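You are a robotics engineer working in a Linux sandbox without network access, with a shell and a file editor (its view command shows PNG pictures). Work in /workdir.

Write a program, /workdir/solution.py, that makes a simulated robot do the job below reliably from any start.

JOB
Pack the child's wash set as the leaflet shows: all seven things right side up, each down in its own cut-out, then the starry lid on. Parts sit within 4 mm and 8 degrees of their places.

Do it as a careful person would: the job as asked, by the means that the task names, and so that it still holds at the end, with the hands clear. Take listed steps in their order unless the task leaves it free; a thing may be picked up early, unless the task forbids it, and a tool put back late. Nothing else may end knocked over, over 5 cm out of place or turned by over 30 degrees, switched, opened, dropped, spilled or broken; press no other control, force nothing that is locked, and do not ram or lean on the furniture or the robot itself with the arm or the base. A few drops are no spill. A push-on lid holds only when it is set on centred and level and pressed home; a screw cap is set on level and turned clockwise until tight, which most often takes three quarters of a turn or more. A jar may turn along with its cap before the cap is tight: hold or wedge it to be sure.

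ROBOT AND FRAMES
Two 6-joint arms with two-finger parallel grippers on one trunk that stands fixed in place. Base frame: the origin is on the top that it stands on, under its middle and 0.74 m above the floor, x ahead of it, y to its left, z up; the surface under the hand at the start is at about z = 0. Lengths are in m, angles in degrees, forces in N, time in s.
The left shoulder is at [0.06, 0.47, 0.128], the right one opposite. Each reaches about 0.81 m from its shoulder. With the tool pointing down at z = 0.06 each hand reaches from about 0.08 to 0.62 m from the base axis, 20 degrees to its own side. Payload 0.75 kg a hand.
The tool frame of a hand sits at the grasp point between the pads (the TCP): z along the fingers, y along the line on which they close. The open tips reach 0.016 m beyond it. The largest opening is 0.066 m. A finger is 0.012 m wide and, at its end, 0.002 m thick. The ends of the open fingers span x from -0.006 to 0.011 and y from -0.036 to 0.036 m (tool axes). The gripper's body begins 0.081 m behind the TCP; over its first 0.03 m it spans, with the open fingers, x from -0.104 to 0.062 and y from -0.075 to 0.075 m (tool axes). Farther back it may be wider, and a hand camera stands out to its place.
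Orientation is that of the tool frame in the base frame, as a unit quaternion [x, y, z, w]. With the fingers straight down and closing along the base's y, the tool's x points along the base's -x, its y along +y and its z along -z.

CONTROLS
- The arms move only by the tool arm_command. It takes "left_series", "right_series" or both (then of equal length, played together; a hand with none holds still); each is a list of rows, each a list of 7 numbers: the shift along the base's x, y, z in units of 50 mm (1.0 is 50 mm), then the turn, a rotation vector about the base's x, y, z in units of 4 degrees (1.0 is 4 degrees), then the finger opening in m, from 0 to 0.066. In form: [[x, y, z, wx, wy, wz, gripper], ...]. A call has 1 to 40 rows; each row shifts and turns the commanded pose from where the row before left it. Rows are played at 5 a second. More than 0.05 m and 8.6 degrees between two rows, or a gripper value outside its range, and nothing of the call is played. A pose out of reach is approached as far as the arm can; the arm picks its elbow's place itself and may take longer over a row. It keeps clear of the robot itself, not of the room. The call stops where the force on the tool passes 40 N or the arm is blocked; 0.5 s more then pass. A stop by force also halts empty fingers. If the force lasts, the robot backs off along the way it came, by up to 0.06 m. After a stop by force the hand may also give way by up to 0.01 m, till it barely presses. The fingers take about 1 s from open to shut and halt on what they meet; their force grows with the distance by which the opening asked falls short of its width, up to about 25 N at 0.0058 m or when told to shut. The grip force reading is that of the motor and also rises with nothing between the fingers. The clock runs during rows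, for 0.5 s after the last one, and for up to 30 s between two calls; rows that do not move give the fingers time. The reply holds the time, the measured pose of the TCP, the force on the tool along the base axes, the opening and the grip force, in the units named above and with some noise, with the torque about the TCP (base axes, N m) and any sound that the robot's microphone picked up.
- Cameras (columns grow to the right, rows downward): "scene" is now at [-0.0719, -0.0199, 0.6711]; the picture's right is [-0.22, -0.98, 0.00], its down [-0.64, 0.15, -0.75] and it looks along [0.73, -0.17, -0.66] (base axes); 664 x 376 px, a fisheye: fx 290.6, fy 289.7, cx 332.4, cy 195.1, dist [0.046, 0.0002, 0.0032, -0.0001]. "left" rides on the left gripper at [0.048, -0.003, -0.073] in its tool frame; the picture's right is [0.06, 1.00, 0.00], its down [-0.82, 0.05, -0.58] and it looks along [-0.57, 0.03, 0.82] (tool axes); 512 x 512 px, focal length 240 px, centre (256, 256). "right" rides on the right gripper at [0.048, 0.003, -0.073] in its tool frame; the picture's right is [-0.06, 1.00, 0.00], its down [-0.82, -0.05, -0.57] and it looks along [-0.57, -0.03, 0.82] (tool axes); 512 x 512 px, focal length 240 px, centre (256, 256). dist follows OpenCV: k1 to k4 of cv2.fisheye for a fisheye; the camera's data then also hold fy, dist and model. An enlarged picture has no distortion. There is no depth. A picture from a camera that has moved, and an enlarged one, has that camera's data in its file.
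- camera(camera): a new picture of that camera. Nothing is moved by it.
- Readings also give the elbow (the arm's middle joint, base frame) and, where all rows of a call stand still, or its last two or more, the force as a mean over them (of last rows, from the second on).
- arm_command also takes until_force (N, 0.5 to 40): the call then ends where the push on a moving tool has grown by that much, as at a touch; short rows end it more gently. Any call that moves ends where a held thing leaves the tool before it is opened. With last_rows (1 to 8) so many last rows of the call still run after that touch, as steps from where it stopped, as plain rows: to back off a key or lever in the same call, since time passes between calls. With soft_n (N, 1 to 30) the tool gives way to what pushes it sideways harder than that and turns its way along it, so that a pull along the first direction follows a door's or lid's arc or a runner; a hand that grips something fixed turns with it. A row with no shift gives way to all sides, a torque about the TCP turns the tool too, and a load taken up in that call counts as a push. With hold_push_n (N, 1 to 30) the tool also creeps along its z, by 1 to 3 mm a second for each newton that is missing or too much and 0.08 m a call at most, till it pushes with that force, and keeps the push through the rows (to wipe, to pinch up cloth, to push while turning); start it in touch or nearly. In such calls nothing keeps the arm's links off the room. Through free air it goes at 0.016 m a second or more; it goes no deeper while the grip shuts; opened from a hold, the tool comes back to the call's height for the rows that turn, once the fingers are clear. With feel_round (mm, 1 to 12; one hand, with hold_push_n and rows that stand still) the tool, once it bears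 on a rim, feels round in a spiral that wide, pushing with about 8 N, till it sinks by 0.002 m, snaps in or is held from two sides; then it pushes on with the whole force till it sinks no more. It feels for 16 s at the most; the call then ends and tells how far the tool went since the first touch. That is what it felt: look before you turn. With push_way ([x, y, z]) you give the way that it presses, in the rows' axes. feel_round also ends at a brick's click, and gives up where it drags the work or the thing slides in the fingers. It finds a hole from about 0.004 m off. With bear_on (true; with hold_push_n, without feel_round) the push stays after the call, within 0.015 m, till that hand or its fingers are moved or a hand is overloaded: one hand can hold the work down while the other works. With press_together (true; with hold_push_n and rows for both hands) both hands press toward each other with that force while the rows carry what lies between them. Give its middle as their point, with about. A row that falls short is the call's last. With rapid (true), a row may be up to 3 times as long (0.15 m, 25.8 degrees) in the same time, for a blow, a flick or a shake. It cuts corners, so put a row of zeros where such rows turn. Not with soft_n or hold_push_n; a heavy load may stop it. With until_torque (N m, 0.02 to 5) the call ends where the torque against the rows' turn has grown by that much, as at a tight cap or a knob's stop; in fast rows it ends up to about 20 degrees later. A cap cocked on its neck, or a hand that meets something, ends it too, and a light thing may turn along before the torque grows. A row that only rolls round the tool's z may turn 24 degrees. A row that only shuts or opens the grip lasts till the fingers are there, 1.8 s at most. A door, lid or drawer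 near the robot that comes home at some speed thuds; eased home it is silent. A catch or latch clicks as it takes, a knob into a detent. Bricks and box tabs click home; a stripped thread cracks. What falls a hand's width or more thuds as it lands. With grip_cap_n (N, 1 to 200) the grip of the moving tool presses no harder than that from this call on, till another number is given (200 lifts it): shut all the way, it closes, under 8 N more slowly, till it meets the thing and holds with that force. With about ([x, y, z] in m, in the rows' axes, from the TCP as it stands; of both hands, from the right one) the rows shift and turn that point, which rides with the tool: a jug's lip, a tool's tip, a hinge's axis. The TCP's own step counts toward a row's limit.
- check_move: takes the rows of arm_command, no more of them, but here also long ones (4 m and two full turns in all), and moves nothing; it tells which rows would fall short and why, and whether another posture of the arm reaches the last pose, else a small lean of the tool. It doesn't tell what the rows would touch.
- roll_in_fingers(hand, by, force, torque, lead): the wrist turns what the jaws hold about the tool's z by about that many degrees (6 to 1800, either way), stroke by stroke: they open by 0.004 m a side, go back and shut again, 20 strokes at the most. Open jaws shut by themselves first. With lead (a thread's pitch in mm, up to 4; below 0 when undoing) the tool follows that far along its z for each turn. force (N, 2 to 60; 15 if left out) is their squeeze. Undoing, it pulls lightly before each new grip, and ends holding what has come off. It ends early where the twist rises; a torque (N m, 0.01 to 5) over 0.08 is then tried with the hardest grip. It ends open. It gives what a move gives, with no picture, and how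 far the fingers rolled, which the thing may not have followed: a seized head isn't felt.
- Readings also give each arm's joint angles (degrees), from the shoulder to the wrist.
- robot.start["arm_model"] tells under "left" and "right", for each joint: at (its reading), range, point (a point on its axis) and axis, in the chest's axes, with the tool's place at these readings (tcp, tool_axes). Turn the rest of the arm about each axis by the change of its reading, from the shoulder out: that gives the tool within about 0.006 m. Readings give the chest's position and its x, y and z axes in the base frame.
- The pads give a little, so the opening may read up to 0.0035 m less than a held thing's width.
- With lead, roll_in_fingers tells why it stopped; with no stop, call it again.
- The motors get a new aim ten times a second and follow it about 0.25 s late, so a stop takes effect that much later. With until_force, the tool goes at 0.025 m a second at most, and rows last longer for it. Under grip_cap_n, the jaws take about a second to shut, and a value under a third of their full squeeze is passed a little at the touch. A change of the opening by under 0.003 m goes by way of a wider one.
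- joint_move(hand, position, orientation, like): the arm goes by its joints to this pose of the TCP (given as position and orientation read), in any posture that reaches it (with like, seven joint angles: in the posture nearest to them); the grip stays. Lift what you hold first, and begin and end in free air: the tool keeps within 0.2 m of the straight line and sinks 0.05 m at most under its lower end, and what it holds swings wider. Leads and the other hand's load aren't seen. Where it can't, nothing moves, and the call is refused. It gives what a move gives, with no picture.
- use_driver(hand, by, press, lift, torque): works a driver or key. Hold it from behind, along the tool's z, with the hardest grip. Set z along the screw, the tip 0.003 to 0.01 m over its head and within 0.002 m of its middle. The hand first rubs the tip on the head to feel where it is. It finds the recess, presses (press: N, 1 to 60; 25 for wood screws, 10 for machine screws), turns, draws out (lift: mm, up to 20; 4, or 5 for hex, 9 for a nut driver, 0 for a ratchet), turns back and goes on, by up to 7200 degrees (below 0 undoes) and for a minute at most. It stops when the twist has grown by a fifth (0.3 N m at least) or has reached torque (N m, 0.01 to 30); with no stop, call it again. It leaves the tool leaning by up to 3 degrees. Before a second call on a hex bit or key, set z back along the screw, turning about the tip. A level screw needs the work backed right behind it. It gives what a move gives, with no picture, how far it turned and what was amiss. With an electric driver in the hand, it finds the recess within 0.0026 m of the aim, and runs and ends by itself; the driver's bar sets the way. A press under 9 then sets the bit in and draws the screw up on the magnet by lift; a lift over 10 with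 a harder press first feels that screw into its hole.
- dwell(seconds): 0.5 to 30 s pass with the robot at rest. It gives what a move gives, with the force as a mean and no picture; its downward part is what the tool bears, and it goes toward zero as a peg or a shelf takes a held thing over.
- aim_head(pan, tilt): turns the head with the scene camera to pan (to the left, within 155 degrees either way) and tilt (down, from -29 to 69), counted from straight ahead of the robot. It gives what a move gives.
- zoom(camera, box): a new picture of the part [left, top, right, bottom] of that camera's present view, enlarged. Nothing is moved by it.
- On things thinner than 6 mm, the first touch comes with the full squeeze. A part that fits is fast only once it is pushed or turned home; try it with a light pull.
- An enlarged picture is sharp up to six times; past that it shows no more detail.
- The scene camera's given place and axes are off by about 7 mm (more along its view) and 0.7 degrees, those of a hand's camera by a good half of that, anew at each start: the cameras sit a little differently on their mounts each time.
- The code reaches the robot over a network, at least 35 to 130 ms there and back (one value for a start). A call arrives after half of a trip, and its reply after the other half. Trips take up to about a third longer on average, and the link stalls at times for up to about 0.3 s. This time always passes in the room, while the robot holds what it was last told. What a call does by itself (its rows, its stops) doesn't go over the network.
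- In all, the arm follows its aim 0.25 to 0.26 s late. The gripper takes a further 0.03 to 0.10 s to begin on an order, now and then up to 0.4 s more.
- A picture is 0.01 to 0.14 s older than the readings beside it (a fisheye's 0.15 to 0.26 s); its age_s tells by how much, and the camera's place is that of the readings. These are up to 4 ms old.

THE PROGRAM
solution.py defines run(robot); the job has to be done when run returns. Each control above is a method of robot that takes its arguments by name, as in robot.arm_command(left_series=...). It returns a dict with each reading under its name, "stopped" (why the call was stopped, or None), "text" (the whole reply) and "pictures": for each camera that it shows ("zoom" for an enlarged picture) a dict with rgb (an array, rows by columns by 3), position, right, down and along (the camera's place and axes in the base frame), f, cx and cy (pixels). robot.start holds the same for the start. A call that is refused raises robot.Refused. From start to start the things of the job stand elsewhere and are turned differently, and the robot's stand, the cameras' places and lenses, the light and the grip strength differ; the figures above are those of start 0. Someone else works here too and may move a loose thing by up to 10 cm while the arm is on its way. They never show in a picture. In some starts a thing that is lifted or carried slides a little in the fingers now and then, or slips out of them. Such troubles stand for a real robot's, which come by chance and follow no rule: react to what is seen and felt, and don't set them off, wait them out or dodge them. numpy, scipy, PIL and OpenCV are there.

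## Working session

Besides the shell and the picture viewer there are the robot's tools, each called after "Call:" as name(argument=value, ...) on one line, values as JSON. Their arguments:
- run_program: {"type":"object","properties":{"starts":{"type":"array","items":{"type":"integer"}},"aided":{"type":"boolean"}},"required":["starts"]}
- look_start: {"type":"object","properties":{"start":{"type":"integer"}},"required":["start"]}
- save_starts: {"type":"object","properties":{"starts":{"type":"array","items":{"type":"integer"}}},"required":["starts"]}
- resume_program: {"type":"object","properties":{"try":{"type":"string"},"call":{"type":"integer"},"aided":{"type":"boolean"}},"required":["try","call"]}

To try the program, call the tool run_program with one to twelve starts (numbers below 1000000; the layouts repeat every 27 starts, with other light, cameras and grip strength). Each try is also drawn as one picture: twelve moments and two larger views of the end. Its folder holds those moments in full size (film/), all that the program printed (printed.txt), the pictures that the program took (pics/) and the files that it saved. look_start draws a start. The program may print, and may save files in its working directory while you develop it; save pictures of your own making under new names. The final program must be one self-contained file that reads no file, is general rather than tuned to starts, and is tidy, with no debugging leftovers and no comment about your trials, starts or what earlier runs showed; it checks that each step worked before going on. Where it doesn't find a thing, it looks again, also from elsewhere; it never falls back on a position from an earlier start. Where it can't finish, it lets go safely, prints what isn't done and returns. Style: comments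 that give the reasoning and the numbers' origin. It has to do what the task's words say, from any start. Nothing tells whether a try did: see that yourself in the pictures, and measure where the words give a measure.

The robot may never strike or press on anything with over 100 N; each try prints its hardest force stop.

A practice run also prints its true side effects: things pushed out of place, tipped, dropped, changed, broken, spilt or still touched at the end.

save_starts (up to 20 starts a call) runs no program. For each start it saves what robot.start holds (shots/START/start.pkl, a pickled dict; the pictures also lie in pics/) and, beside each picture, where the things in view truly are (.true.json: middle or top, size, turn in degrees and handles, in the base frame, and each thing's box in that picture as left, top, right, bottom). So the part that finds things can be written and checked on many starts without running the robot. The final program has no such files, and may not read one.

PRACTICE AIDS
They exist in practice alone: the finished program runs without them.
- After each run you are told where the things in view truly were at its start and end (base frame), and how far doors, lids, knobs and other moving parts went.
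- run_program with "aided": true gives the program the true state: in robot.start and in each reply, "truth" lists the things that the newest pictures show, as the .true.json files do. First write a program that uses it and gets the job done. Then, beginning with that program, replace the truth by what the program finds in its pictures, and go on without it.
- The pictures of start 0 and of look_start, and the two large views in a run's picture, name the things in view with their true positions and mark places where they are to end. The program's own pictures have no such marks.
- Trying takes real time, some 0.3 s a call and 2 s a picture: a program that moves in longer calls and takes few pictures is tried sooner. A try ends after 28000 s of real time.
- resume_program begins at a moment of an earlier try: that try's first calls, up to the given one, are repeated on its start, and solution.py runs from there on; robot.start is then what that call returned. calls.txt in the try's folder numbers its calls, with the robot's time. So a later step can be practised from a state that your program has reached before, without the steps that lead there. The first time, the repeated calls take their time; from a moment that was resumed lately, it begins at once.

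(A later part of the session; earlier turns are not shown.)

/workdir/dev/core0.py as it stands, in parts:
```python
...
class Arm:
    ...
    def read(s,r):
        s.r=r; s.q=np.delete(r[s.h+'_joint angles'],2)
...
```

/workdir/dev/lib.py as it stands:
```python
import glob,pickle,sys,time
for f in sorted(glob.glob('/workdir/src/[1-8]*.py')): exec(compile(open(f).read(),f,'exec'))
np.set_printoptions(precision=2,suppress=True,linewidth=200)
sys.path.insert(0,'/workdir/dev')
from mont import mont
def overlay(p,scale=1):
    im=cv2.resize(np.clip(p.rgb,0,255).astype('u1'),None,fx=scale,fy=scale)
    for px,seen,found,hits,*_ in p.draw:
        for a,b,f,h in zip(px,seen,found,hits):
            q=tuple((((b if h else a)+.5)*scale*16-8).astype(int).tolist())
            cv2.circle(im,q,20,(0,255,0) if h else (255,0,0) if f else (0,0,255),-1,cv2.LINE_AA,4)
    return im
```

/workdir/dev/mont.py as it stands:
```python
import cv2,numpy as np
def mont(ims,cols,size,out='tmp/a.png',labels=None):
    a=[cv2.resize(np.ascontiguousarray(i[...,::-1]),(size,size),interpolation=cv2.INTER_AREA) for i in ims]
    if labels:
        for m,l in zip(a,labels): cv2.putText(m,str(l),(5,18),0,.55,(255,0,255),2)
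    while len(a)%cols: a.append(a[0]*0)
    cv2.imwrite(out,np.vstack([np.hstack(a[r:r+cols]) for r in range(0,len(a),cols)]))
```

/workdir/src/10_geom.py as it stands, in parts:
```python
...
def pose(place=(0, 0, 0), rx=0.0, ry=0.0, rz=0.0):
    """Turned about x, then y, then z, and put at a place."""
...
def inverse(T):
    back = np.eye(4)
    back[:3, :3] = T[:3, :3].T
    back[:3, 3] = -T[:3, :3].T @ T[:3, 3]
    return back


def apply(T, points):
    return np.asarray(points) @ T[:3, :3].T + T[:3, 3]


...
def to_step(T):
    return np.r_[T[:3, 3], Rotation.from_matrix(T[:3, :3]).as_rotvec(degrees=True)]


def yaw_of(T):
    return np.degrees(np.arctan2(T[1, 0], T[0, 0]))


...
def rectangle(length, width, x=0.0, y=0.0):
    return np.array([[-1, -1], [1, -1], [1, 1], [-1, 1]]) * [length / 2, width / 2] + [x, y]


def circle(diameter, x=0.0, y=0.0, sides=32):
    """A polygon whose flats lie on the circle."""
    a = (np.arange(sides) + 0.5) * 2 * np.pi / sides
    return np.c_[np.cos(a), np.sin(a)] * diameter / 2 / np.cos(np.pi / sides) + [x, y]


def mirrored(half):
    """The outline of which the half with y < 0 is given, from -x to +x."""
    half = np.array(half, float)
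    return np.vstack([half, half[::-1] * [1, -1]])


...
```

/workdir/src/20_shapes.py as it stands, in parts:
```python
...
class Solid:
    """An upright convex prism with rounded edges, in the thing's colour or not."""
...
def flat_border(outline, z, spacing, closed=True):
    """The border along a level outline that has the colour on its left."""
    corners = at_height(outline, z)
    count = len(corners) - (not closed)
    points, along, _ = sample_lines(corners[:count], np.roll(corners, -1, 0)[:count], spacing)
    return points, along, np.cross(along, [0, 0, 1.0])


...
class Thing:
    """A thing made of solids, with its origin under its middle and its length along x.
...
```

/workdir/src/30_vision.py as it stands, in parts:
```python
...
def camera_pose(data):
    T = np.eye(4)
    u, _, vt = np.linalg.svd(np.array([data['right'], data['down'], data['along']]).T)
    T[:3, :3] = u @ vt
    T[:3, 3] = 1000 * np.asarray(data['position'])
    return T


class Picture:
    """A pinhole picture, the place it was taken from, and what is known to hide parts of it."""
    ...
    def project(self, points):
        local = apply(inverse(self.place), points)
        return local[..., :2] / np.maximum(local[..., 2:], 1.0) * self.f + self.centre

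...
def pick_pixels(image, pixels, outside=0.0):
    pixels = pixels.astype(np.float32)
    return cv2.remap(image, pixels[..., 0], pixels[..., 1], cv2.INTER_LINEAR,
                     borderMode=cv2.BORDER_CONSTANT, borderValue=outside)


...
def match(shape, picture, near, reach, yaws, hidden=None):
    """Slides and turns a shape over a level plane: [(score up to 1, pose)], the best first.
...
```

View /workdir/tmp/a.png

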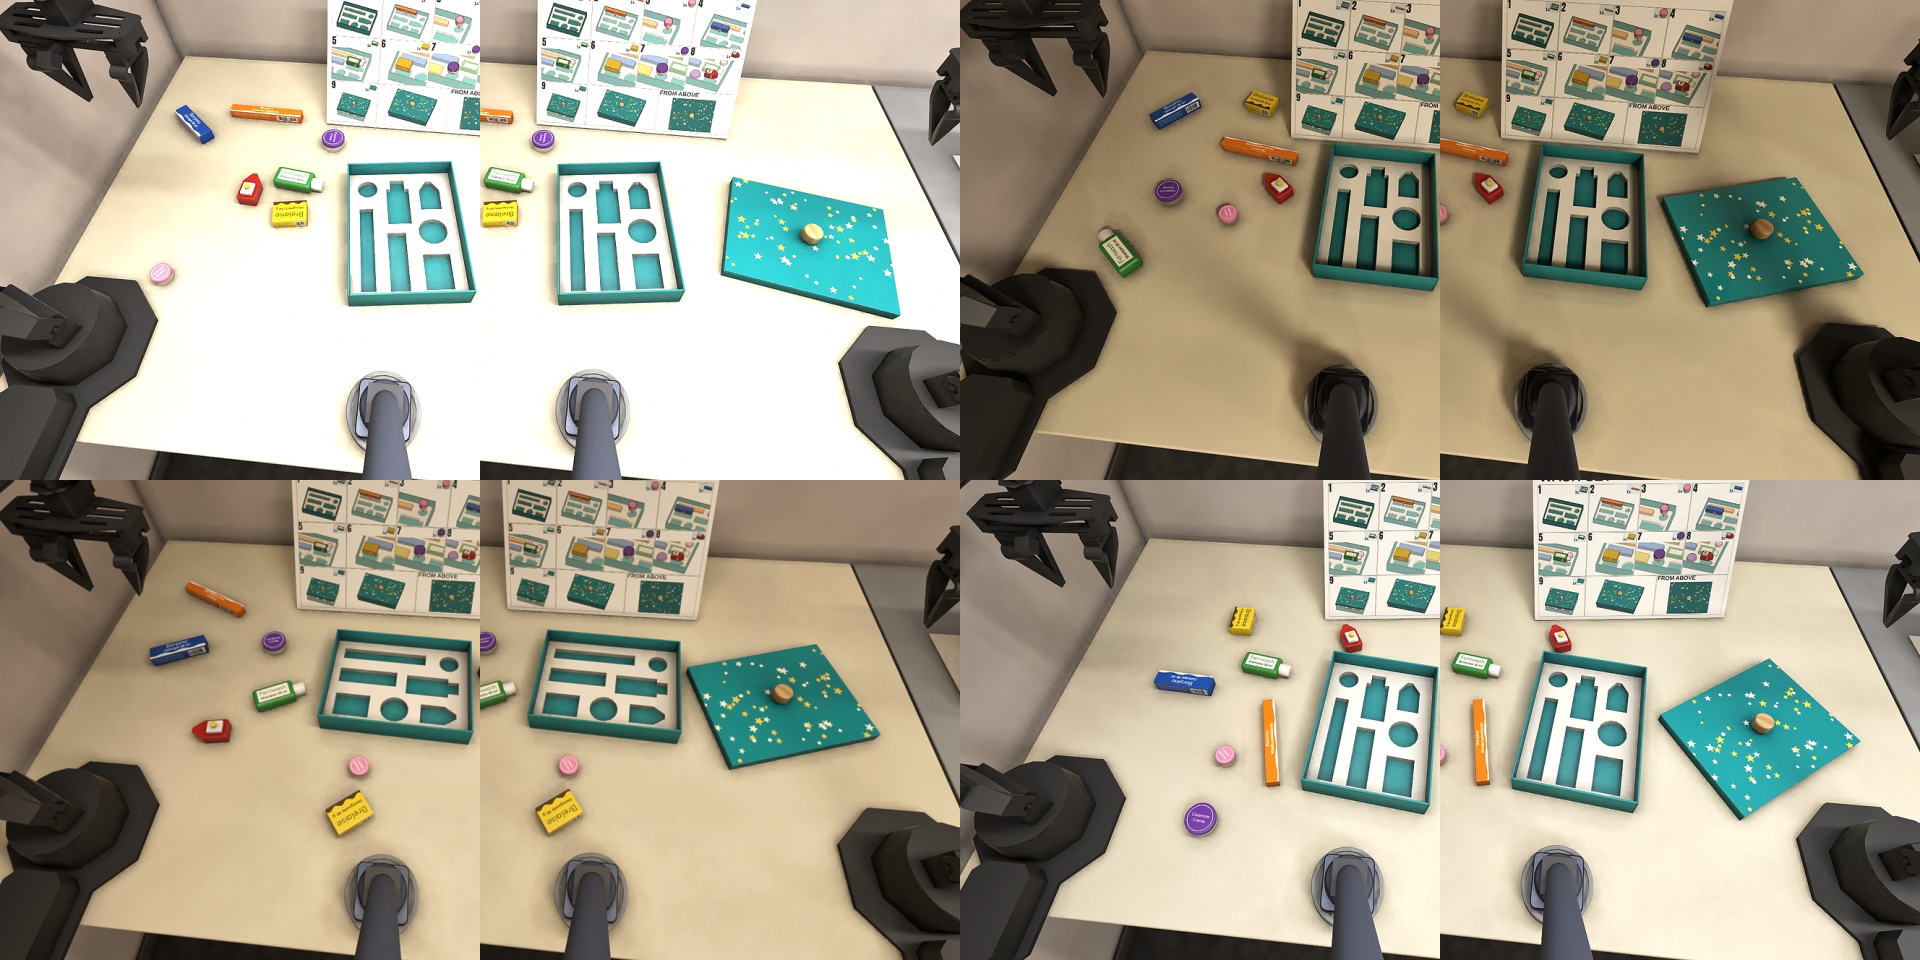

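View /workdir/tmp/b.png

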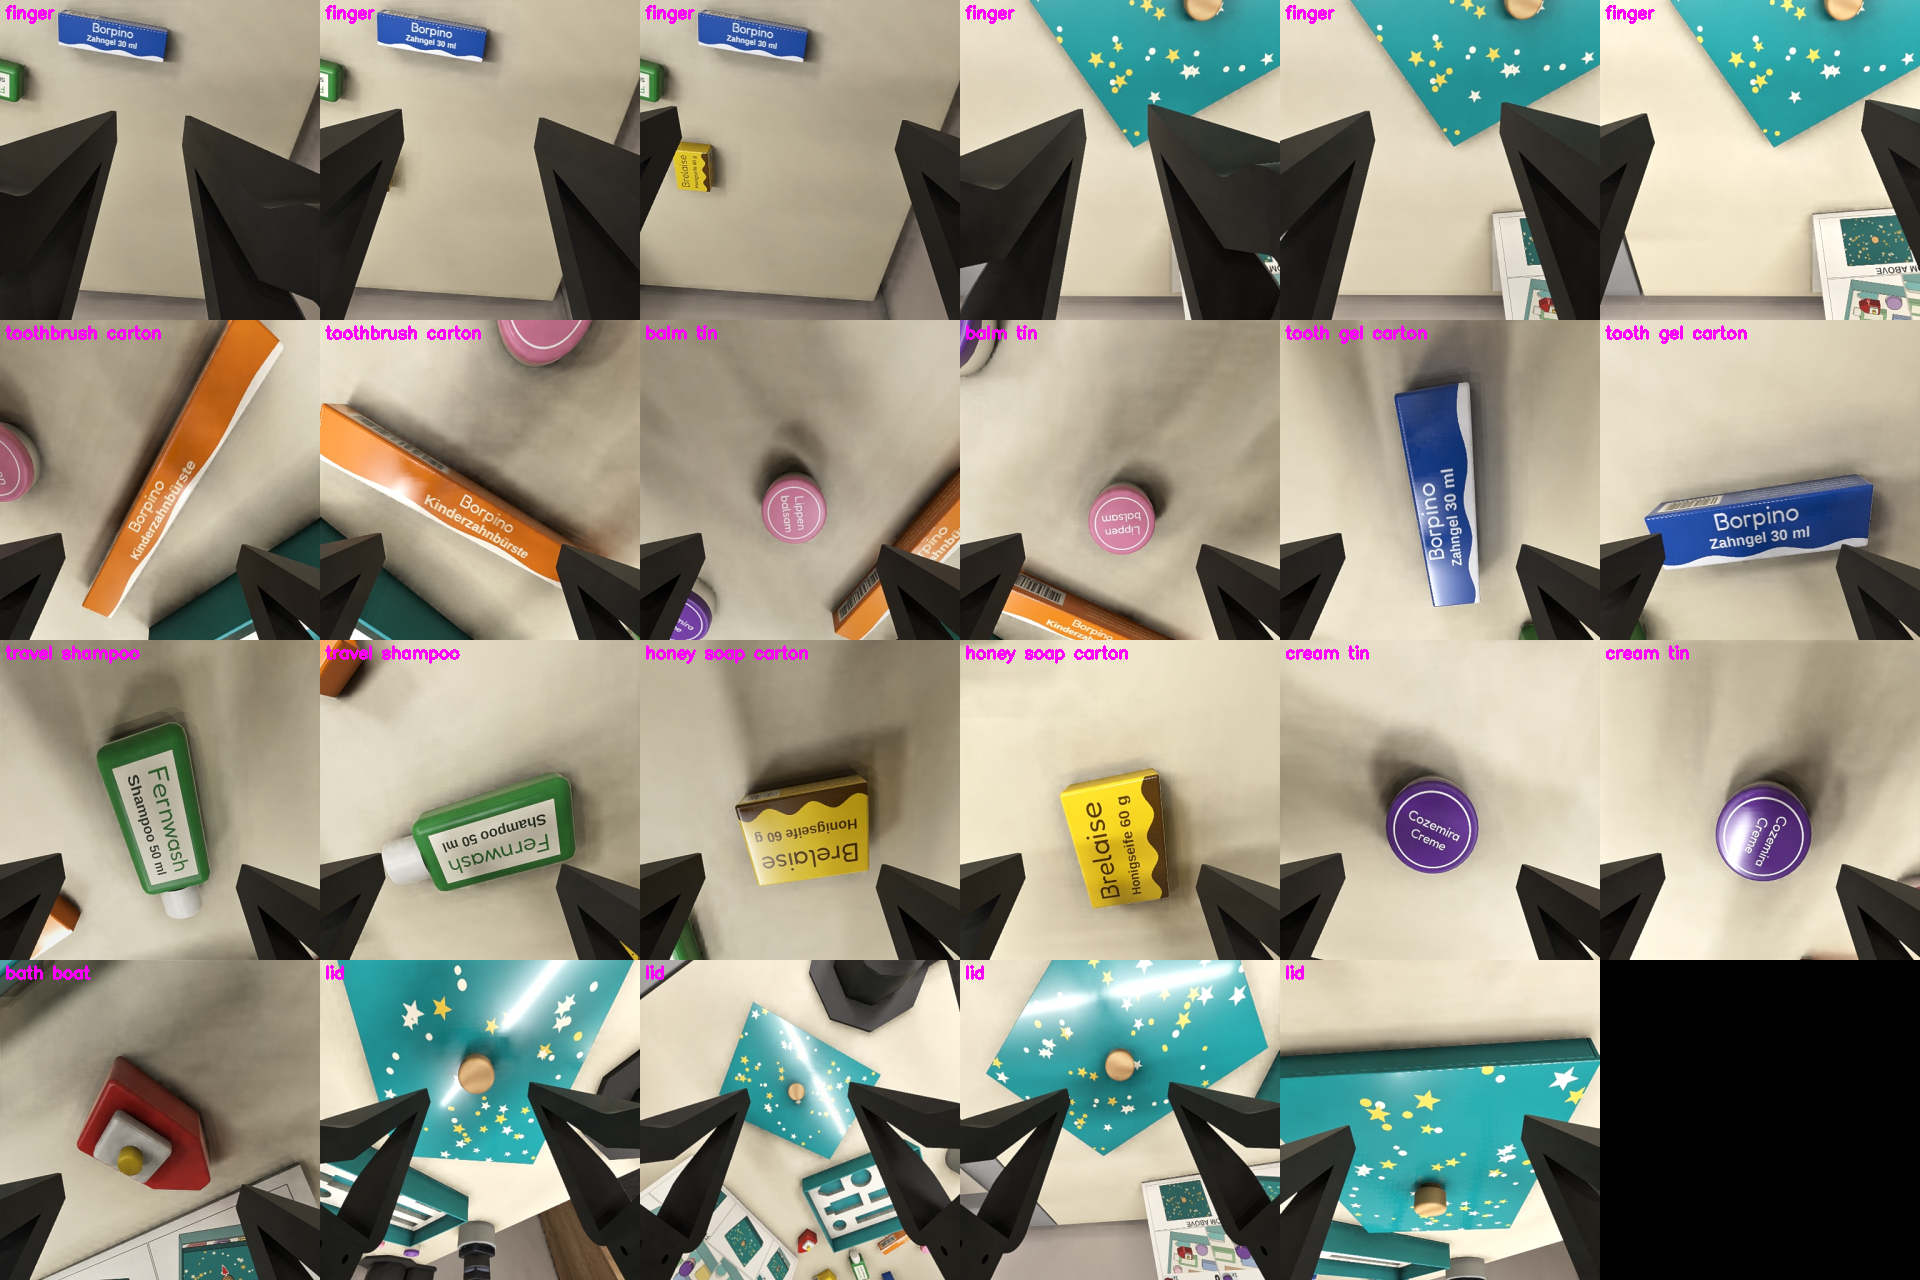

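```bash
cd /workdir && cat > tmp/t2.py <<'E'
exec(open('dev/lib.py').read())
def carton(name,col,l,w,h): return Thing(name,col,[Solid(rectangle(l,w),0,h,0.3)],plain=lambda p:(p[:,1]>-w/2+.3*w)|(p[:,2]<h-1))
M={'toothbrush carton':carton('a','orange',160,22,22),'tooth gel carton':carton('a','blue',108,30,26),'honey soap carton':carton('a','yellow',62,44,24),
 'balm tin':Thing('a','pink',[Solid(circle(34),13,22,1.5)]),'cream tin':Thing('a','purple',[Solid(circle(48),14,24,1.5)]),
 'travel shampoo':Thing('a','green',[Solid(rectangle(76,40,-10),0,26,3)]),
 'bath boat':Thing('a','red',[Solid(mirrored([(-31,-18),(11,-18),(31,-4)]),0,18,1.5)])}
cal=pickle.load(open('tmp/cal.pkl','rb')); g=np.array([.92,1,1.22]); out={}
ims=[]
for s in (1,16,25,20):
    T,log=pickle.load(open(f'runs/008_start{s}/log.pkl','rb'))
    E=Rotation.from_matrix([(c[2]@inverse(c[1]))[:3,:3] for c in cal[s,'left'] if c[3]>.6]).mean().as_matrix()
    for tag,h,r,c,d in log:
        if tag not in M: continue
        t=T[tag]; B=pose(np.r_[t['centre'][:2],0]*1e3,rz=t['yaw'])
        C=camera_pose(d); tcp=np.array(r[h+'_position'])*1e3; C[:3,:3]=E@C[:3,:3]; C[:3,3]=tcp+E@(C[:3,3]-tcp)
        p=Picture(d,C,g); p.draw=[]
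        p.hidden=cv2.dilate(((p.rgb.max(2)<60)&(p.hsv[...,1]<.4)).astype('u1'),np.ones((5,5))); p.hidden[:300]=0
        m=match(M[tag],p,B,25,range(-9,10,3)); F=fit(M[tag],p,m[0][1],[10,10,10,1.5,1.5,5],(25,18,12,8,5,3,3))
        p.draw=p.draw[-1:]
        print(s,tag,'%.2f %d %.2f'%(m[0][0],F.hits,F.share),to_step(inverse(B)@F.place))
        if F.share>.5: out.setdefault(tag,[]).append((d,C,F.place,p.hidden,s))
pickle.dump(out,open('tmp/things.pkl','wb'))
rows=[]
for tag,L in out.items():
    S=M[tag].solids[0]; l,w=np.ptp(S.outline,axis=0)+(10 if 'sham' not in tag else np.array([60,10])); k=6
    row=[]
    for d,C,P,_,s in L[:5]:
        p=Picture(d,C,g); X,Y=np.meshgrid(np.arange(-l/2,l/2,1/k),-np.arange(-w/2,w/2,1/k))
        row.append(pick_pixels(p.rgb,p.project(apply(P,np.stack([X,Y,X*0+S.high],-1)))))
    row=np.hstack(row)[:,:2000]; rows.append(np.pad(row,((0,0),(0,2000-row.shape[1]),(0,0))))
cv2.imwrite('tmp/a.png',np.vstack(rows)[...,::-1])
E
python3 tmp/t2.py
```

```text
1 toothbrush carton 0.65 29 0.48 [ 7.39  5.36  0.23 -0.02  0.   -0.32]
1 toothbrush carton 0.49 124 0.98 [ 2.89  4.25 -3.15  2.86 -0.96 -0.37]
1 balm tin 0.78 35 0.97 [ 0.57  5.68 -2.12  0.05  0.29 -9.11]
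1 balm tin 0.52 36 1.00 [-0.77  5.6  -1.95  0.2   0.19  0.44]
1 tooth gel carton 0.69 57 0.48 [ 3.21  2.95 -2.86  0.22 -0.05 -0.26]
1 tooth gel carton 0.09 6 0.05 [ 8.86 35.99 -4.75 -0.03 -0.13 -7.62]
1 travel shampoo 0.40 68 0.80 [ 3.02 -2.85 -4.67 -1.5   1.87 -1.04]
1 travel shampoo 0.38 64 0.65 [ 3.23  3.56 -8.14  0.21 -0.27 -0.19]
1 honey soap carton 0.58 49 0.53 [-1.57  3.58 -2.89  0.83 -0.46  0.29]
1 honey soap carton 0.75 45 0.63 [-4.13 -1.08 -4.42 -0.46  0.55  0.87]
1 cream tin 0.68 30 0.83 [ 2.19  2.81 -3.11 -0.37  0.33  5.5 ]
1 cream tin 0.79 28 0.97 [-1.95  2.72 -2.65 -0.08 -0.18 -1.11]
1 bath boat 0.49 59 0.77 [-1.51 -2.82  4.36 -0.05  0.19  0.1 ]
1 bath boat 0.56 58 0.81 [ 1.74 -3.27  4.1   0.23 -1.06 -0.18]
16 toothbrush carton 0.47 64 0.97 [ 4.86  2.69 -0.38 -0.06  0.02  0.54]
16 toothbrush carton 0.47 78 1.00 [-1.68  0.2  -4.11  1.03  0.48  0.46]
16 balm tin 0.76 29 0.81 [ 0.09  3.03 -4.59  0.07 -0.11 -5.12]
16 balm tin 0.74 27 0.96 [ 0.08 -0.66 -3.36 -0.18  0.12 -8.78]
16 tooth gel carton 0.63 43 0.70 [-2.92 -8.23 -3.98 -0.71  0.47  0.36]
16 tooth gel carton 0.55 28 0.33 [ 0.52  0.97 -3.47 -0.14  0.65  5.56]
16 travel shampoo 0.41 84 0.86 [-1.93  3.42 -7.39 -0.47  1.85 -0.55]
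16 travel shampoo 0.41 68 0.89 [-0.03 -0.88 -6.61 -0.31  0.9  -0.26]
16 honey soap carton 0.63 69 0.77 [-1.65  3.68 -6.21 -0.52 -0.01  0.6 ]
16 cream tin 0.77 26 0.76 [ 1.75  3.44 -3.94 -0.21 -0.65 -2.82]
16 cream tin 0.72 22 0.85 [-0.84  0.12 -3.19  0.49 -0.37 -6.74]
16 bath boat 0.62 52 0.68 [ 0.46  1.9   0.42 -0.76  0.16 -0.2 ]
16 bath boat 0.59 45 0.75 [ 0.17  0.41  4.62 -0.06  0.65  0.03]
25 toothbrush carton 0.64 64 0.83 [ -5.56 -26.59   1.3   -0.28  -0.13   2.21]
25 toothbrush carton 0.03 0 0.00 [19.6  14.57  0.    0.    0.    0.  ]
25 balm tin 0.77 31 0.97 [ 7.97  5.02 -7.59 -0.32  0.29 -0.14]
25 balm tin 0.74 31 1.00 [-0.72  3.7  -5.8  -0.05  0.16 -6.46]
25 tooth gel carton 0.69 37 1.00 [ 7.08  5.97 -8.42  0.58  0.2   2.34]
25 tooth gel carton 0.61 88 1.00 [ -1.32   7.58 -10.21   1.83  -1.67   2.21]
25 travel shampoo 0.39 67 0.78 [  9.56  -2.27 -11.    -1.93  -0.5    2.02]
25 travel shampoo 0.38 50 0.62 [  3.15   5.41 -10.08   1.92  -1.47   3.19]
25 honey soap carton 0.71 81 0.94 [-3.98  9.43 -7.71  0.55 -0.54  2.74]
25 honey soap carton 0.60 71 1.00 [-4.06  0.15 -7.13  0.04 -1.28  2.97]
25 cream tin 0.73 26 0.84 [  8.37   2.47 -10.18   0.96   0.61  -0.57]
25 cream tin 0.75 26 0.90 [-1.07  5.14 -7.89 -0.11 -0.17 -0.69]
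25 bath boat 0.51 52 0.78 [-9.54 -0.95 -0.83 -0.46 -0.48  1.91]
25 bath boat 0.58 57 0.79 [-1.21 -2.6  -0.79 -0.31  0.12  2.68]
20 toothbrush carton 0.66 43 0.54 [ 2.65  4.66 -0.7  -0.35  0.03  1.21]
20 toothbrush carton 0.51 11 0.15 [ 0.45  3.88  0.34 -0.    0.06  5.75]
20 balm tin 0.52 32 0.89 [-5.36 -2.7   0.45  0.04 -0.37 -2.32]
20 balm tin 0.68 29 0.88 [-0.17 -2.59  0.74  0.46 -0.29 -3.14]
20 tooth gel carton 0.81 56 0.97 [ 2.96  2.93  0.07  0.22  0.05 -0.46]
20 tooth gel carton 0.75 52 0.71 [-2.25  2.3  -0.56  0.92  0.46 -0.28]
20 travel shampoo 0.40 75 0.77 [-3.25 -2.17 -3.63  0.95  0.53  0.2 ]
20 travel shampoo 0.40 78 0.80 [ 1.35 -1.33 -5.3  -0.92 -0.71  0.67]
20 honey soap carton 0.62 40 0.44 [ 2.42  1.   -7.86  0.39 -0.16  0.98]
20 honey soap carton 0.79 70 0.99 [ 3.    2.28 -1.24  1.04 -1.55  0.06]
20 cream tin 0.81 30 0.83 [-6.9   4.5  -0.7   0.14 -0.11 -0.75]
20 cream tin 0.67 34 0.94 [-3.49  0.69 -0.62 -0.12  0.16  1.91]
20 bath boat 0.58 22 0.30 [-0.47  0.63  2.49 -0.29 -0.51 -1.92][ WARN:0@7.087] global loadsave.cpp:1063 imwrite_ Unsupported depth image for selected encoder is fallbacked to CV_8U.
```

View /workdir/tmp/a.png

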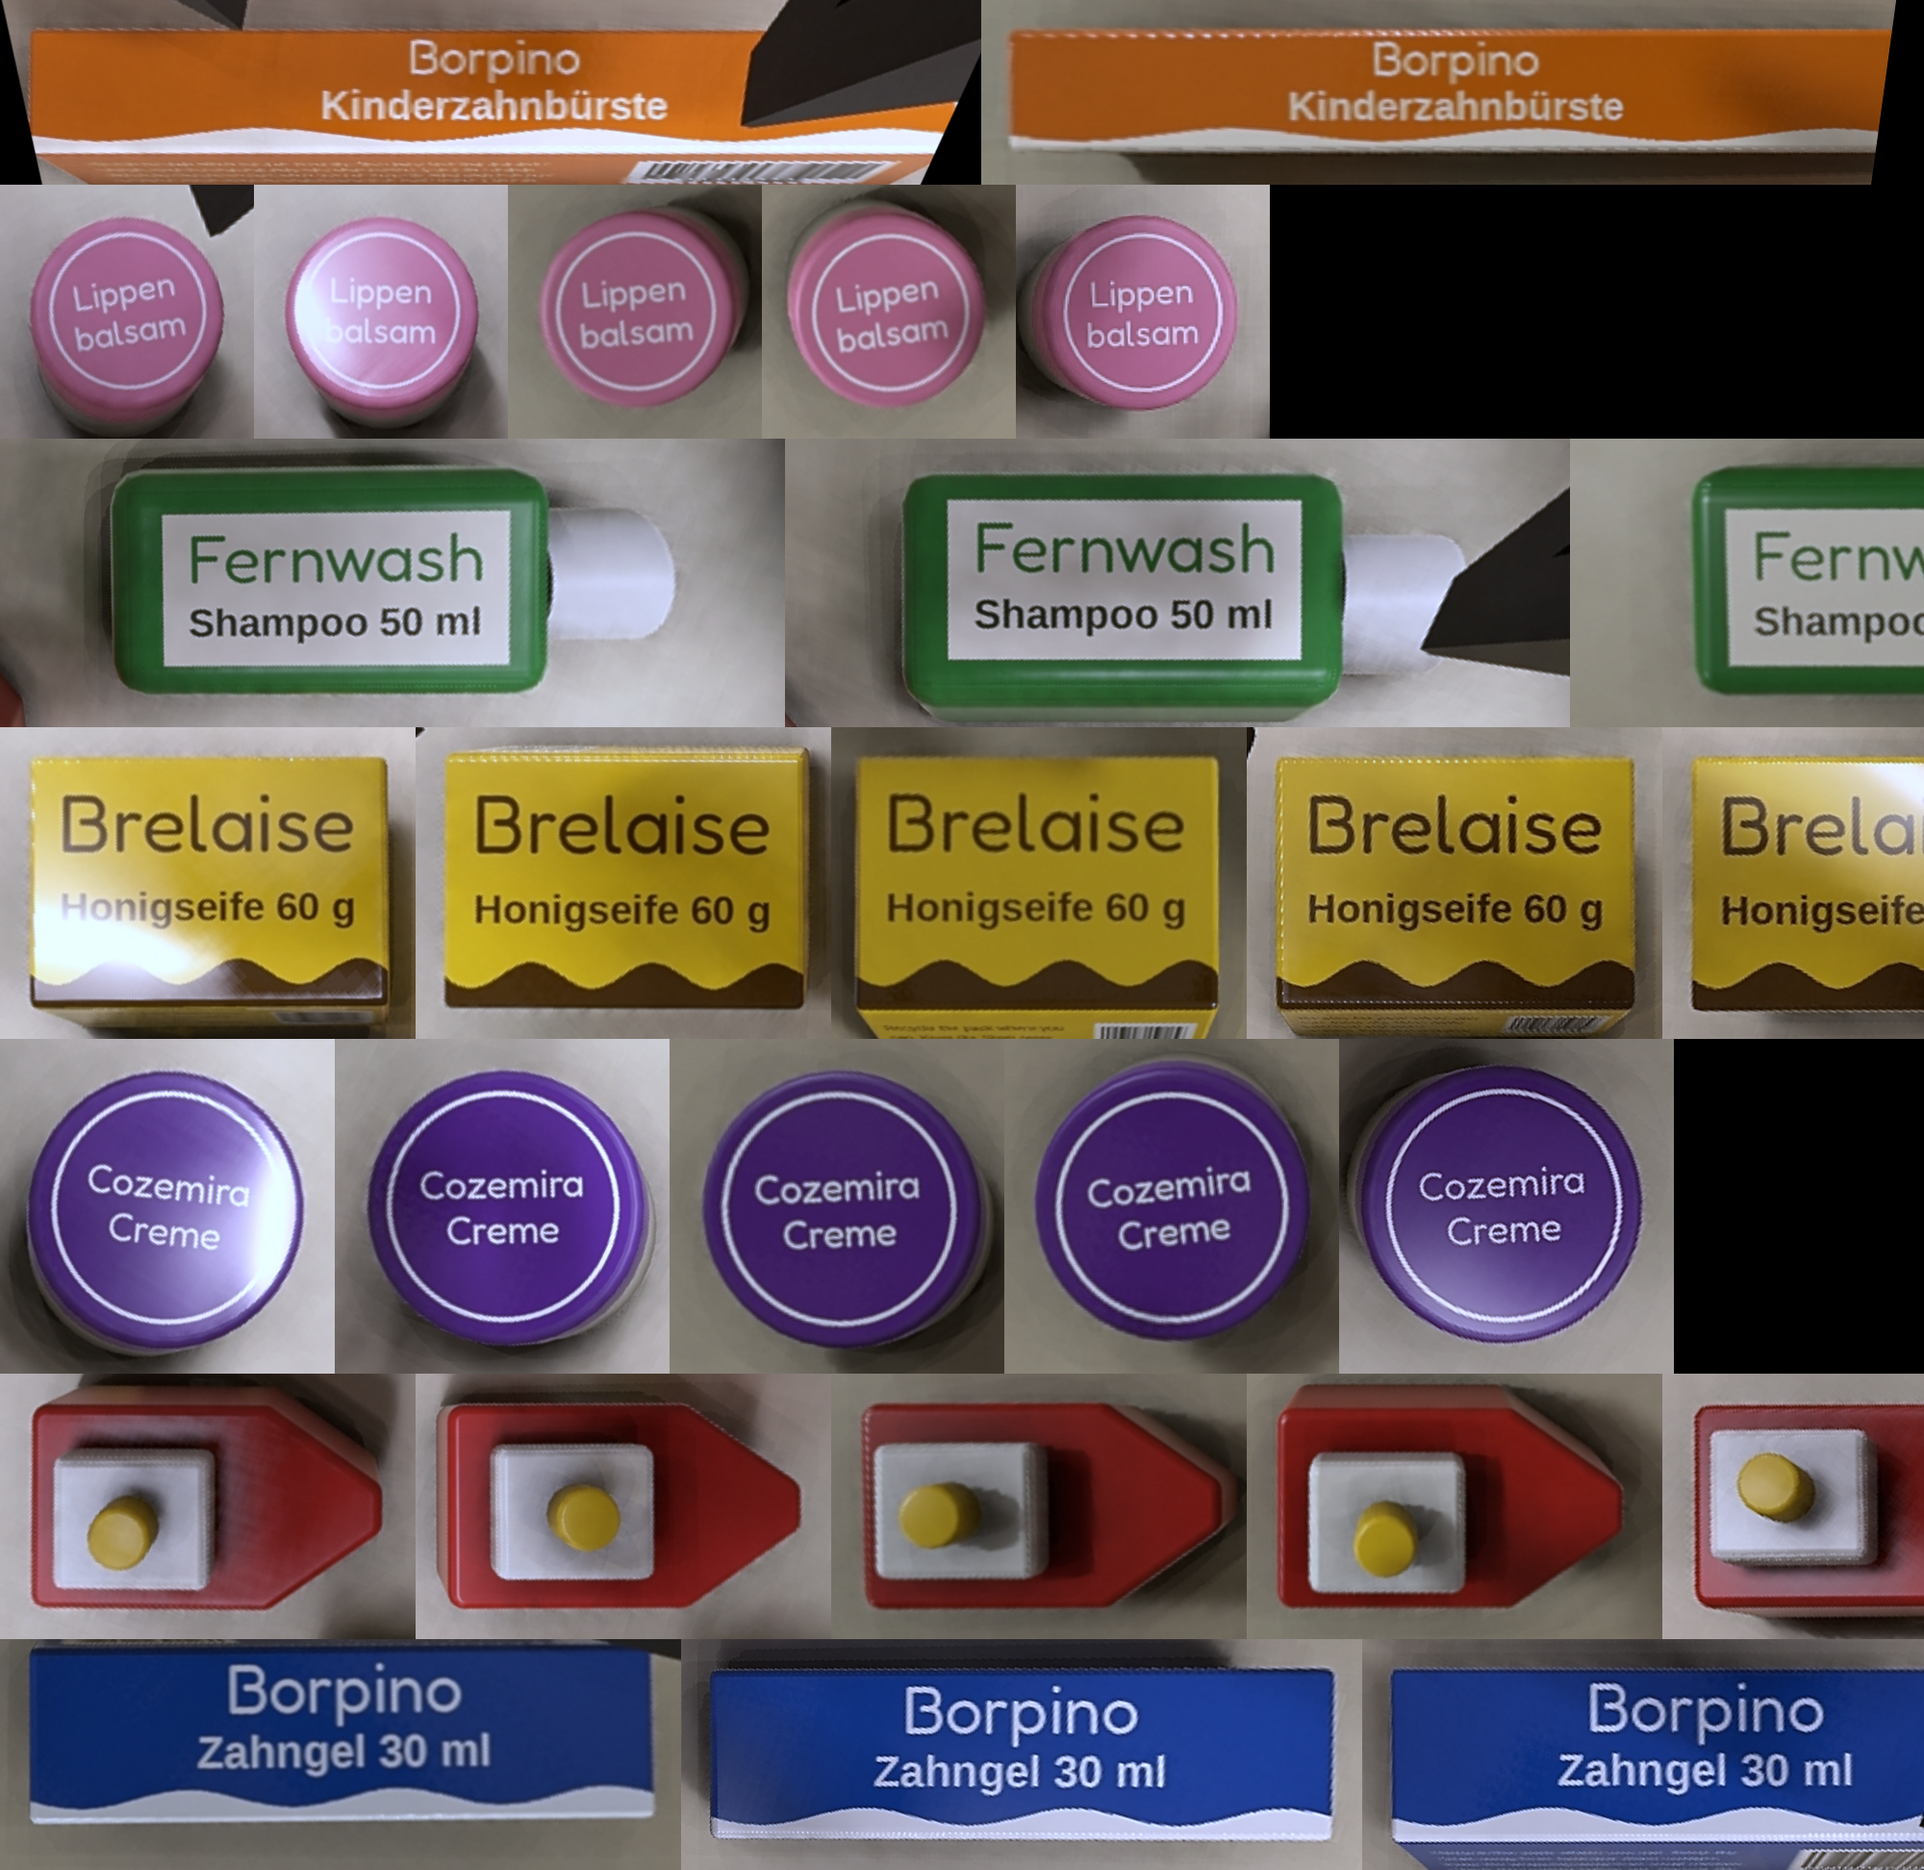

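```bash
cd /workdir && cat > tmp/t3.py <<'E'
exec(open('dev/lib.py').read())
def carton(col,l,w,h,r=.5,m=.14,a=.05):
    x=np.linspace(-l/2,l/2,37); wave=np.c_[x,w*(m-.5-a*np.sin(6*np.pi*(x/l+.5)))]
    return Thing('a',col,[Solid(rectangle(l,w),0,h,r)],[flat_border(wave[1:-1],h,2.5,False)],[(rectangle(l,m*w,0,(m-1)*w/2),h)],plain=lambda p:(p[:,1]>-w/2+.22*w)|(p[:,2]<h-2))
def tin(col,d,h,cap,r): return Thing('a',col,[Solid(circle(d),h-cap,h,r)])
def shampoo(r,l,ll,lw,lx):
    lab=rectangle(ll,lw,lx)
    return Thing('a','green',[Solid(rectangle(l,40,-48+l/2),0,26,r)],[flat_border(lab[::-1],26,2.5)],[(lab,26)],plain=lambda p:(p[:,0]<20)|(abs(p[:,1])>14))
def boat(h,r,sx,tw,cl,cw,cx,ch):
    return Thing('a','red',[Solid(mirrored([(-31,-18),(sx,-18),(31,-tw)]),0,h,r),Solid(rectangle(cl,cw,cx),h-2,ch,1.5,False),Solid(circle(10,cx,0,12),ch,39,1,False)])
S={'toothbrush carton':(lambda *p:carton('orange',160,22,22,*p),[.5,.14,.05],[.3,.01,.01]),
'tooth gel carton':(lambda *p:carton('blue',108,30,26,*p),[.5,.14,.05],[.3,.01,.01]),
'honey soap carton':(lambda *p:carton('yellow',62,44,24,*p),[.5,.14,.05],[.3,.01,.01]),
'balm tin':(lambda *p:tin('pink',34,22,*p),[9,1.5],[1,.5]),'cream tin':(lambda *p:tin('purple',48,24,*p),[10,1.5],[1,.5]),
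'travel shampoo':(shampoo,[4,76,61,27,-9.5],[1,.5,.5,.5,.5]),'bath boat':(boat,[21,1.5,11,4,26,22,-11,32],[1,.5,.5,.5,.5,.5,.5,1])}
D=pickle.load(open('tmp/things.pkl','rb')); g=np.array([.92,1,1.22]); ims=[]
for tag,(mk,par,st) in S.items():
    P=[]
    for d,C,X,hid,s in D[tag]:
        p=Picture(d,C,g); p.hidden=hid; G=pose(X[:3,3],rz=yaw_of(X))
        if 'boat' in tag: G[2,3]-=5
        P.append([p,G,fit(mk(*par),p,G,[10,10,10,1,1,5],(15,12,8,5,3,3)).place])
    def cost(par,keep=False):
        M=mk(*par); c=[]
        for e in P:
            p,G,X=e; p.draw=[]; F=fit(M,p,G,[10,10,10,1,1,5],(5,4,3),start=X); _,_,f,h,b,res,_=p.draw[-1]
            c.append(np.mean(np.where(f,res**2/(res**2+.8**2),1)))
            if keep: e[2]=F.place; out.append((F.share,b,F.place[2,3],np.sqrt(np.mean(res[h]**2))))
        return np.mean(c)
    par=np.array(par,float); st=np.array(st,float); out=[]; best=cost(par,True)
    for sc in (1,1,.5,.5,.25,.25):
        for i in range(len(par)):
            for sg in (1,-1):
                while True:
                    q=par.copy(); q[i]+=sg*sc*st[i]; c=cost(q)
                    if c<best-1e-4: best,par=c,q
                    else: break
        out=[]; best=cost(par,True)
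    print(tag,par.round(3).tolist(),round(best,3)); print(np.array(out).T, [e[4] for e in D[tag]])
    for p,_,_ in P[:3]: ims.append(overlay(p)[:400,56:456])
mont(ims,6,330)
E
time python3 tmp/t3.py
```

```text
toothbrush carton [1.025, 0.14, 0.053] 0.131
[[ 0.99  0.98  1.    0.93  0.6 ]
 [-0.45 -0.04  0.06 -0.34 -0.22]
 [-2.5  -3.72 -3.64 -8.82 -0.15]
 [ 0.17  0.12  0.23  0.16  0.26]] [1, 16, 16, 25, 20]
tooth gel carton [1.55, 0.135, 0.05] 0.205
[[ 0.3   1.    1.    1.    0.84]
 [-0.05 -0.16 -0.23 -0.25 -0.01]
 [-3.52 -8.49 -8.29  0.46  0.48]
 [ 0.42  0.18  0.12  0.18  0.26]] [16, 25, 25, 20, 20]
honey soap carton [1.775, 0.14, 0.053] 0.175
[[ 0.51  0.79  0.96  0.97  0.99  0.98]
 [-0.09 -0.17 -0.06 -0.02 -0.03 -0.07]
 [-1.45 -3.14 -3.36 -5.73 -5.11  0.8 ]
 [ 0.2   0.3   0.2   0.22  0.14  0.2 ]] [1, 1, 16, 25, 25, 20]
balm tin [10.0, 1.375] 0.138
[[ 0.92  0.97  0.81  0.96  0.97  1.    0.92  0.94]
 [-0.01 -0.    0.   -0.   -0.   -0.   -0.   -0.  ]
 [-2.75 -2.44 -4.72 -4.24 -8.07 -6.48  0.13  0.09]
 [ 0.36  0.18  0.27  0.24  0.36  0.23  0.29  0.39]] [1, 1, 16, 16, 25, 25, 20, 20]
cream tin [8.0, 1.25] 0.18
[[  0.89   0.97   0.82   0.85   0.84   0.89   0.89   0.92]
 [ -0.     0.    -0.    -0.    -0.     0.    -0.     0.  ]
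 [ -3.56  -2.68  -4.06  -3.16 -10.36  -7.91  -0.7   -0.64]
 [  0.43   0.26   0.36   0.15   0.45   0.27   0.24   0.22]] [1, 1, 16, 16, 25, 25, 20, 20]
travel shampoo [6.0, 76.25, 59.25, 26.75, -9.875] 0.089
[[ 0.92  0.92  0.92  1.    0.98  0.84  1.    0.99]
 [ 0.22  0.05 -0.14  0.07  0.19 -0.02  0.34  0.06]
 [-3.57 -3.86 -4.9  -3.29 -9.43 -9.71 -0.94 -1.01]
 [ 0.23  0.19  0.17  0.19  0.14  0.18  0.21  0.22]] [1, 1, 16, 16, 25, 25, 20, 20]
bath boat [25.5, 3.0, 11.0, 4.0, 25.625, 21.875, -11.25, 32.5] 0.119
[[ 0.9   0.99  0.93  0.98  0.84  0.98]
 [-0.07 -0.15 -0.12 -0.22 -0.12 -0.09]
 [-3.04 -2.65 -5.17 -4.58 -8.69 -8.99]
 [ 0.25  0.3   0.31  0.21  0.23  0.19]] [1, 1, 16, 16, 25, 25]
real	0m46.967s
user	0m46.127s
sys	0m0.386s
```

View /workdir/tmp/a.png

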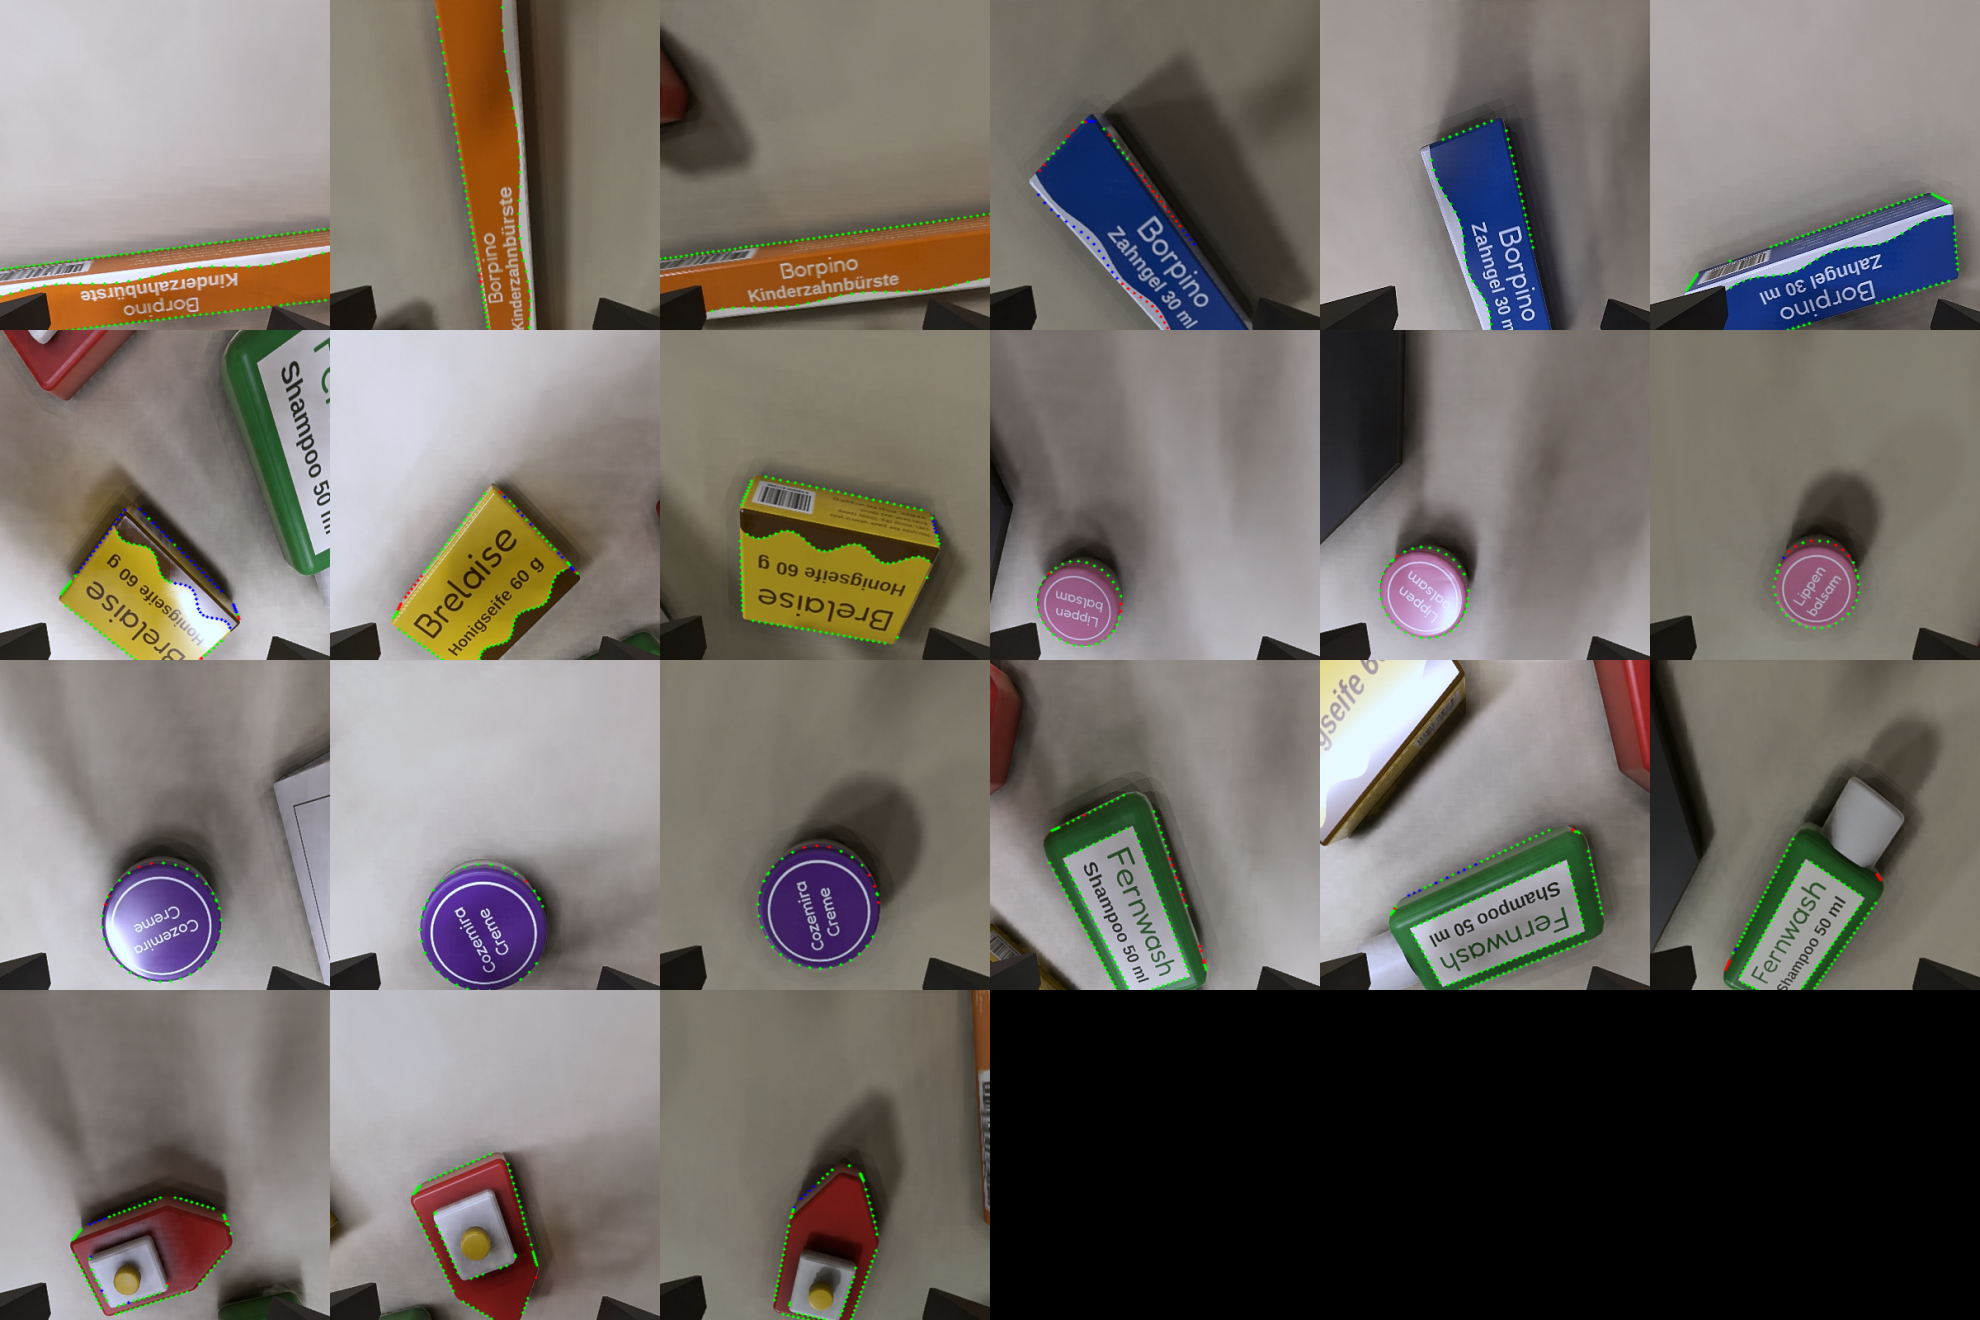

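```bash
cd /workdir && cat > tmp/v1.py <<'E'
exec(open('dev/lib.py').read())
T,log=pickle.load(open(f'runs/008_start1/log.pkl','rb'))
ims=[(255*(log[i][4]['rgb']/255)**.5).astype('u1') for i in (3,4,6)]
T,log2=pickle.load(open(f'runs/007_start18/log.pkl','rb'))
ims+=[(255*(l[3]['rgb']/255)**.5).astype('u1') for l in log2 if l[0].startswith('finger')][:3]
mont(ims,3,600)
print({k:v for k,v in log[4][2].items() if k not in('truth',)}); print({k:v for k,v in log[4][4].items() if k!='rgb'})
E
python3 tmp/v1.py
```

```text
{'stopped': None, 'text': "time_s: 12.1\nleft_position: [0.2995, 0.38, 0.2973]\nleft_orientation: [-0.002, 1.0, 0.002, -0.006]\nleft_ft_force: [-1.5, -0.7, 0.3]\nleft_mean force: [-1.39, -0.23, 0.19]\nleft_torque: [0.08, -0.02, 0.06]\nleft_opening: 0.0403\nleft_grasp_force: 0.1\nleft_joint angles: [20.6, -17.7, 0.0, 95.2, 0.1, 103.3, 20.7]\nleft_elbow: [0.0298, 0.4825, 0.4309]\nright_position: [0.3006, -0.4201, 0.2967]\nright_orientation: [0.0, 1.0, -0.001, -0.007]\nright_ft_force: [2.8, 0.0, 2.0]\nright_mean force: [2.57, -0.17, 2.38]\nright_torque: [0.05, 0.02, 0.03]\nright_opening: 0.066\nright_grasp_force: 0.0\nright_joint angles: [11.7, -19.5, 0.0, 96.9, 0.1, 103.5, 11.7]\nright_elbow: [0.0153, -0.4788, 0.4292]\nleft joints allow a turn about the tool's z of: [190.0, -150.0]\nchest position: [0.0001, 0.0, 0.1279]\nchest axes: [[1.0, 0.0, 0.0], [0.0, 1.0, 0.0], [0.0, 0.0, 1.0]]\nhead pan, tilt: [5.0, 54.9]", 'time_s': 12.1, 'left_position': [0.2995, 0.38, 0.2973], 'left_orientation': [-0.002, 1.0, 0.002, -0.006], 'left_ft_force': [-1.5, -0.7, 0.3], 'left_mean force': [-1.39, -0.23, 0.19], 'left_torque': [0.08, -0.02, 0.06], 'left_opening': 0.0403, 'left_grasp_force': 0.1, 'left_joint angles': [20.6, -17.7, 0.0, 95.2, 0.1, 103.3, 20.7], 'left_elbow': [0.0298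, 0.4825, 0.4309], 'right_position': [0.3006, -0.4201, 0.2967], 'right_orientation': [0.0, 1.0, -0.001, -0.007], 'right_ft_force': [2.8, 0.0, 2.0], 'right_mean force': [2.57, -0.17, 2.38], 'right_torque': [0.05, 0.02, 0.03], 'right_opening': 0.066, 'right_grasp_force': 0.0, 'right_joint angles': [11.7, -19.5, 0.0, 96.9, 0.1, 103.5, 11.7], 'right_elbow': [0.0153, -0.4788, 0.4292], "left joints allow a turn about the tool's z of": [190.0, -150.0], 'chest position': [0.0001, 0.0, 0.1279], 'chest axes': [[1.0, 0.0, 0.0], [0.0, 1.0, 0.0], [0.0, 0.0, 1.0]], 'head pan, tilt': [5.0, 54.9], 'pictures': {}}
{'position': array([0.25, 0.38, 0.37]), 'right': array([-0.06,  1.  ,  0.01]), 'down': array([0.82, 0.05, 0.57]), 'along': array([ 0.56,  0.04, -0.82]), 'f': 511.7, 'cx': 256.0, 'cy': 290.1, 'age_s': 0.038}
```

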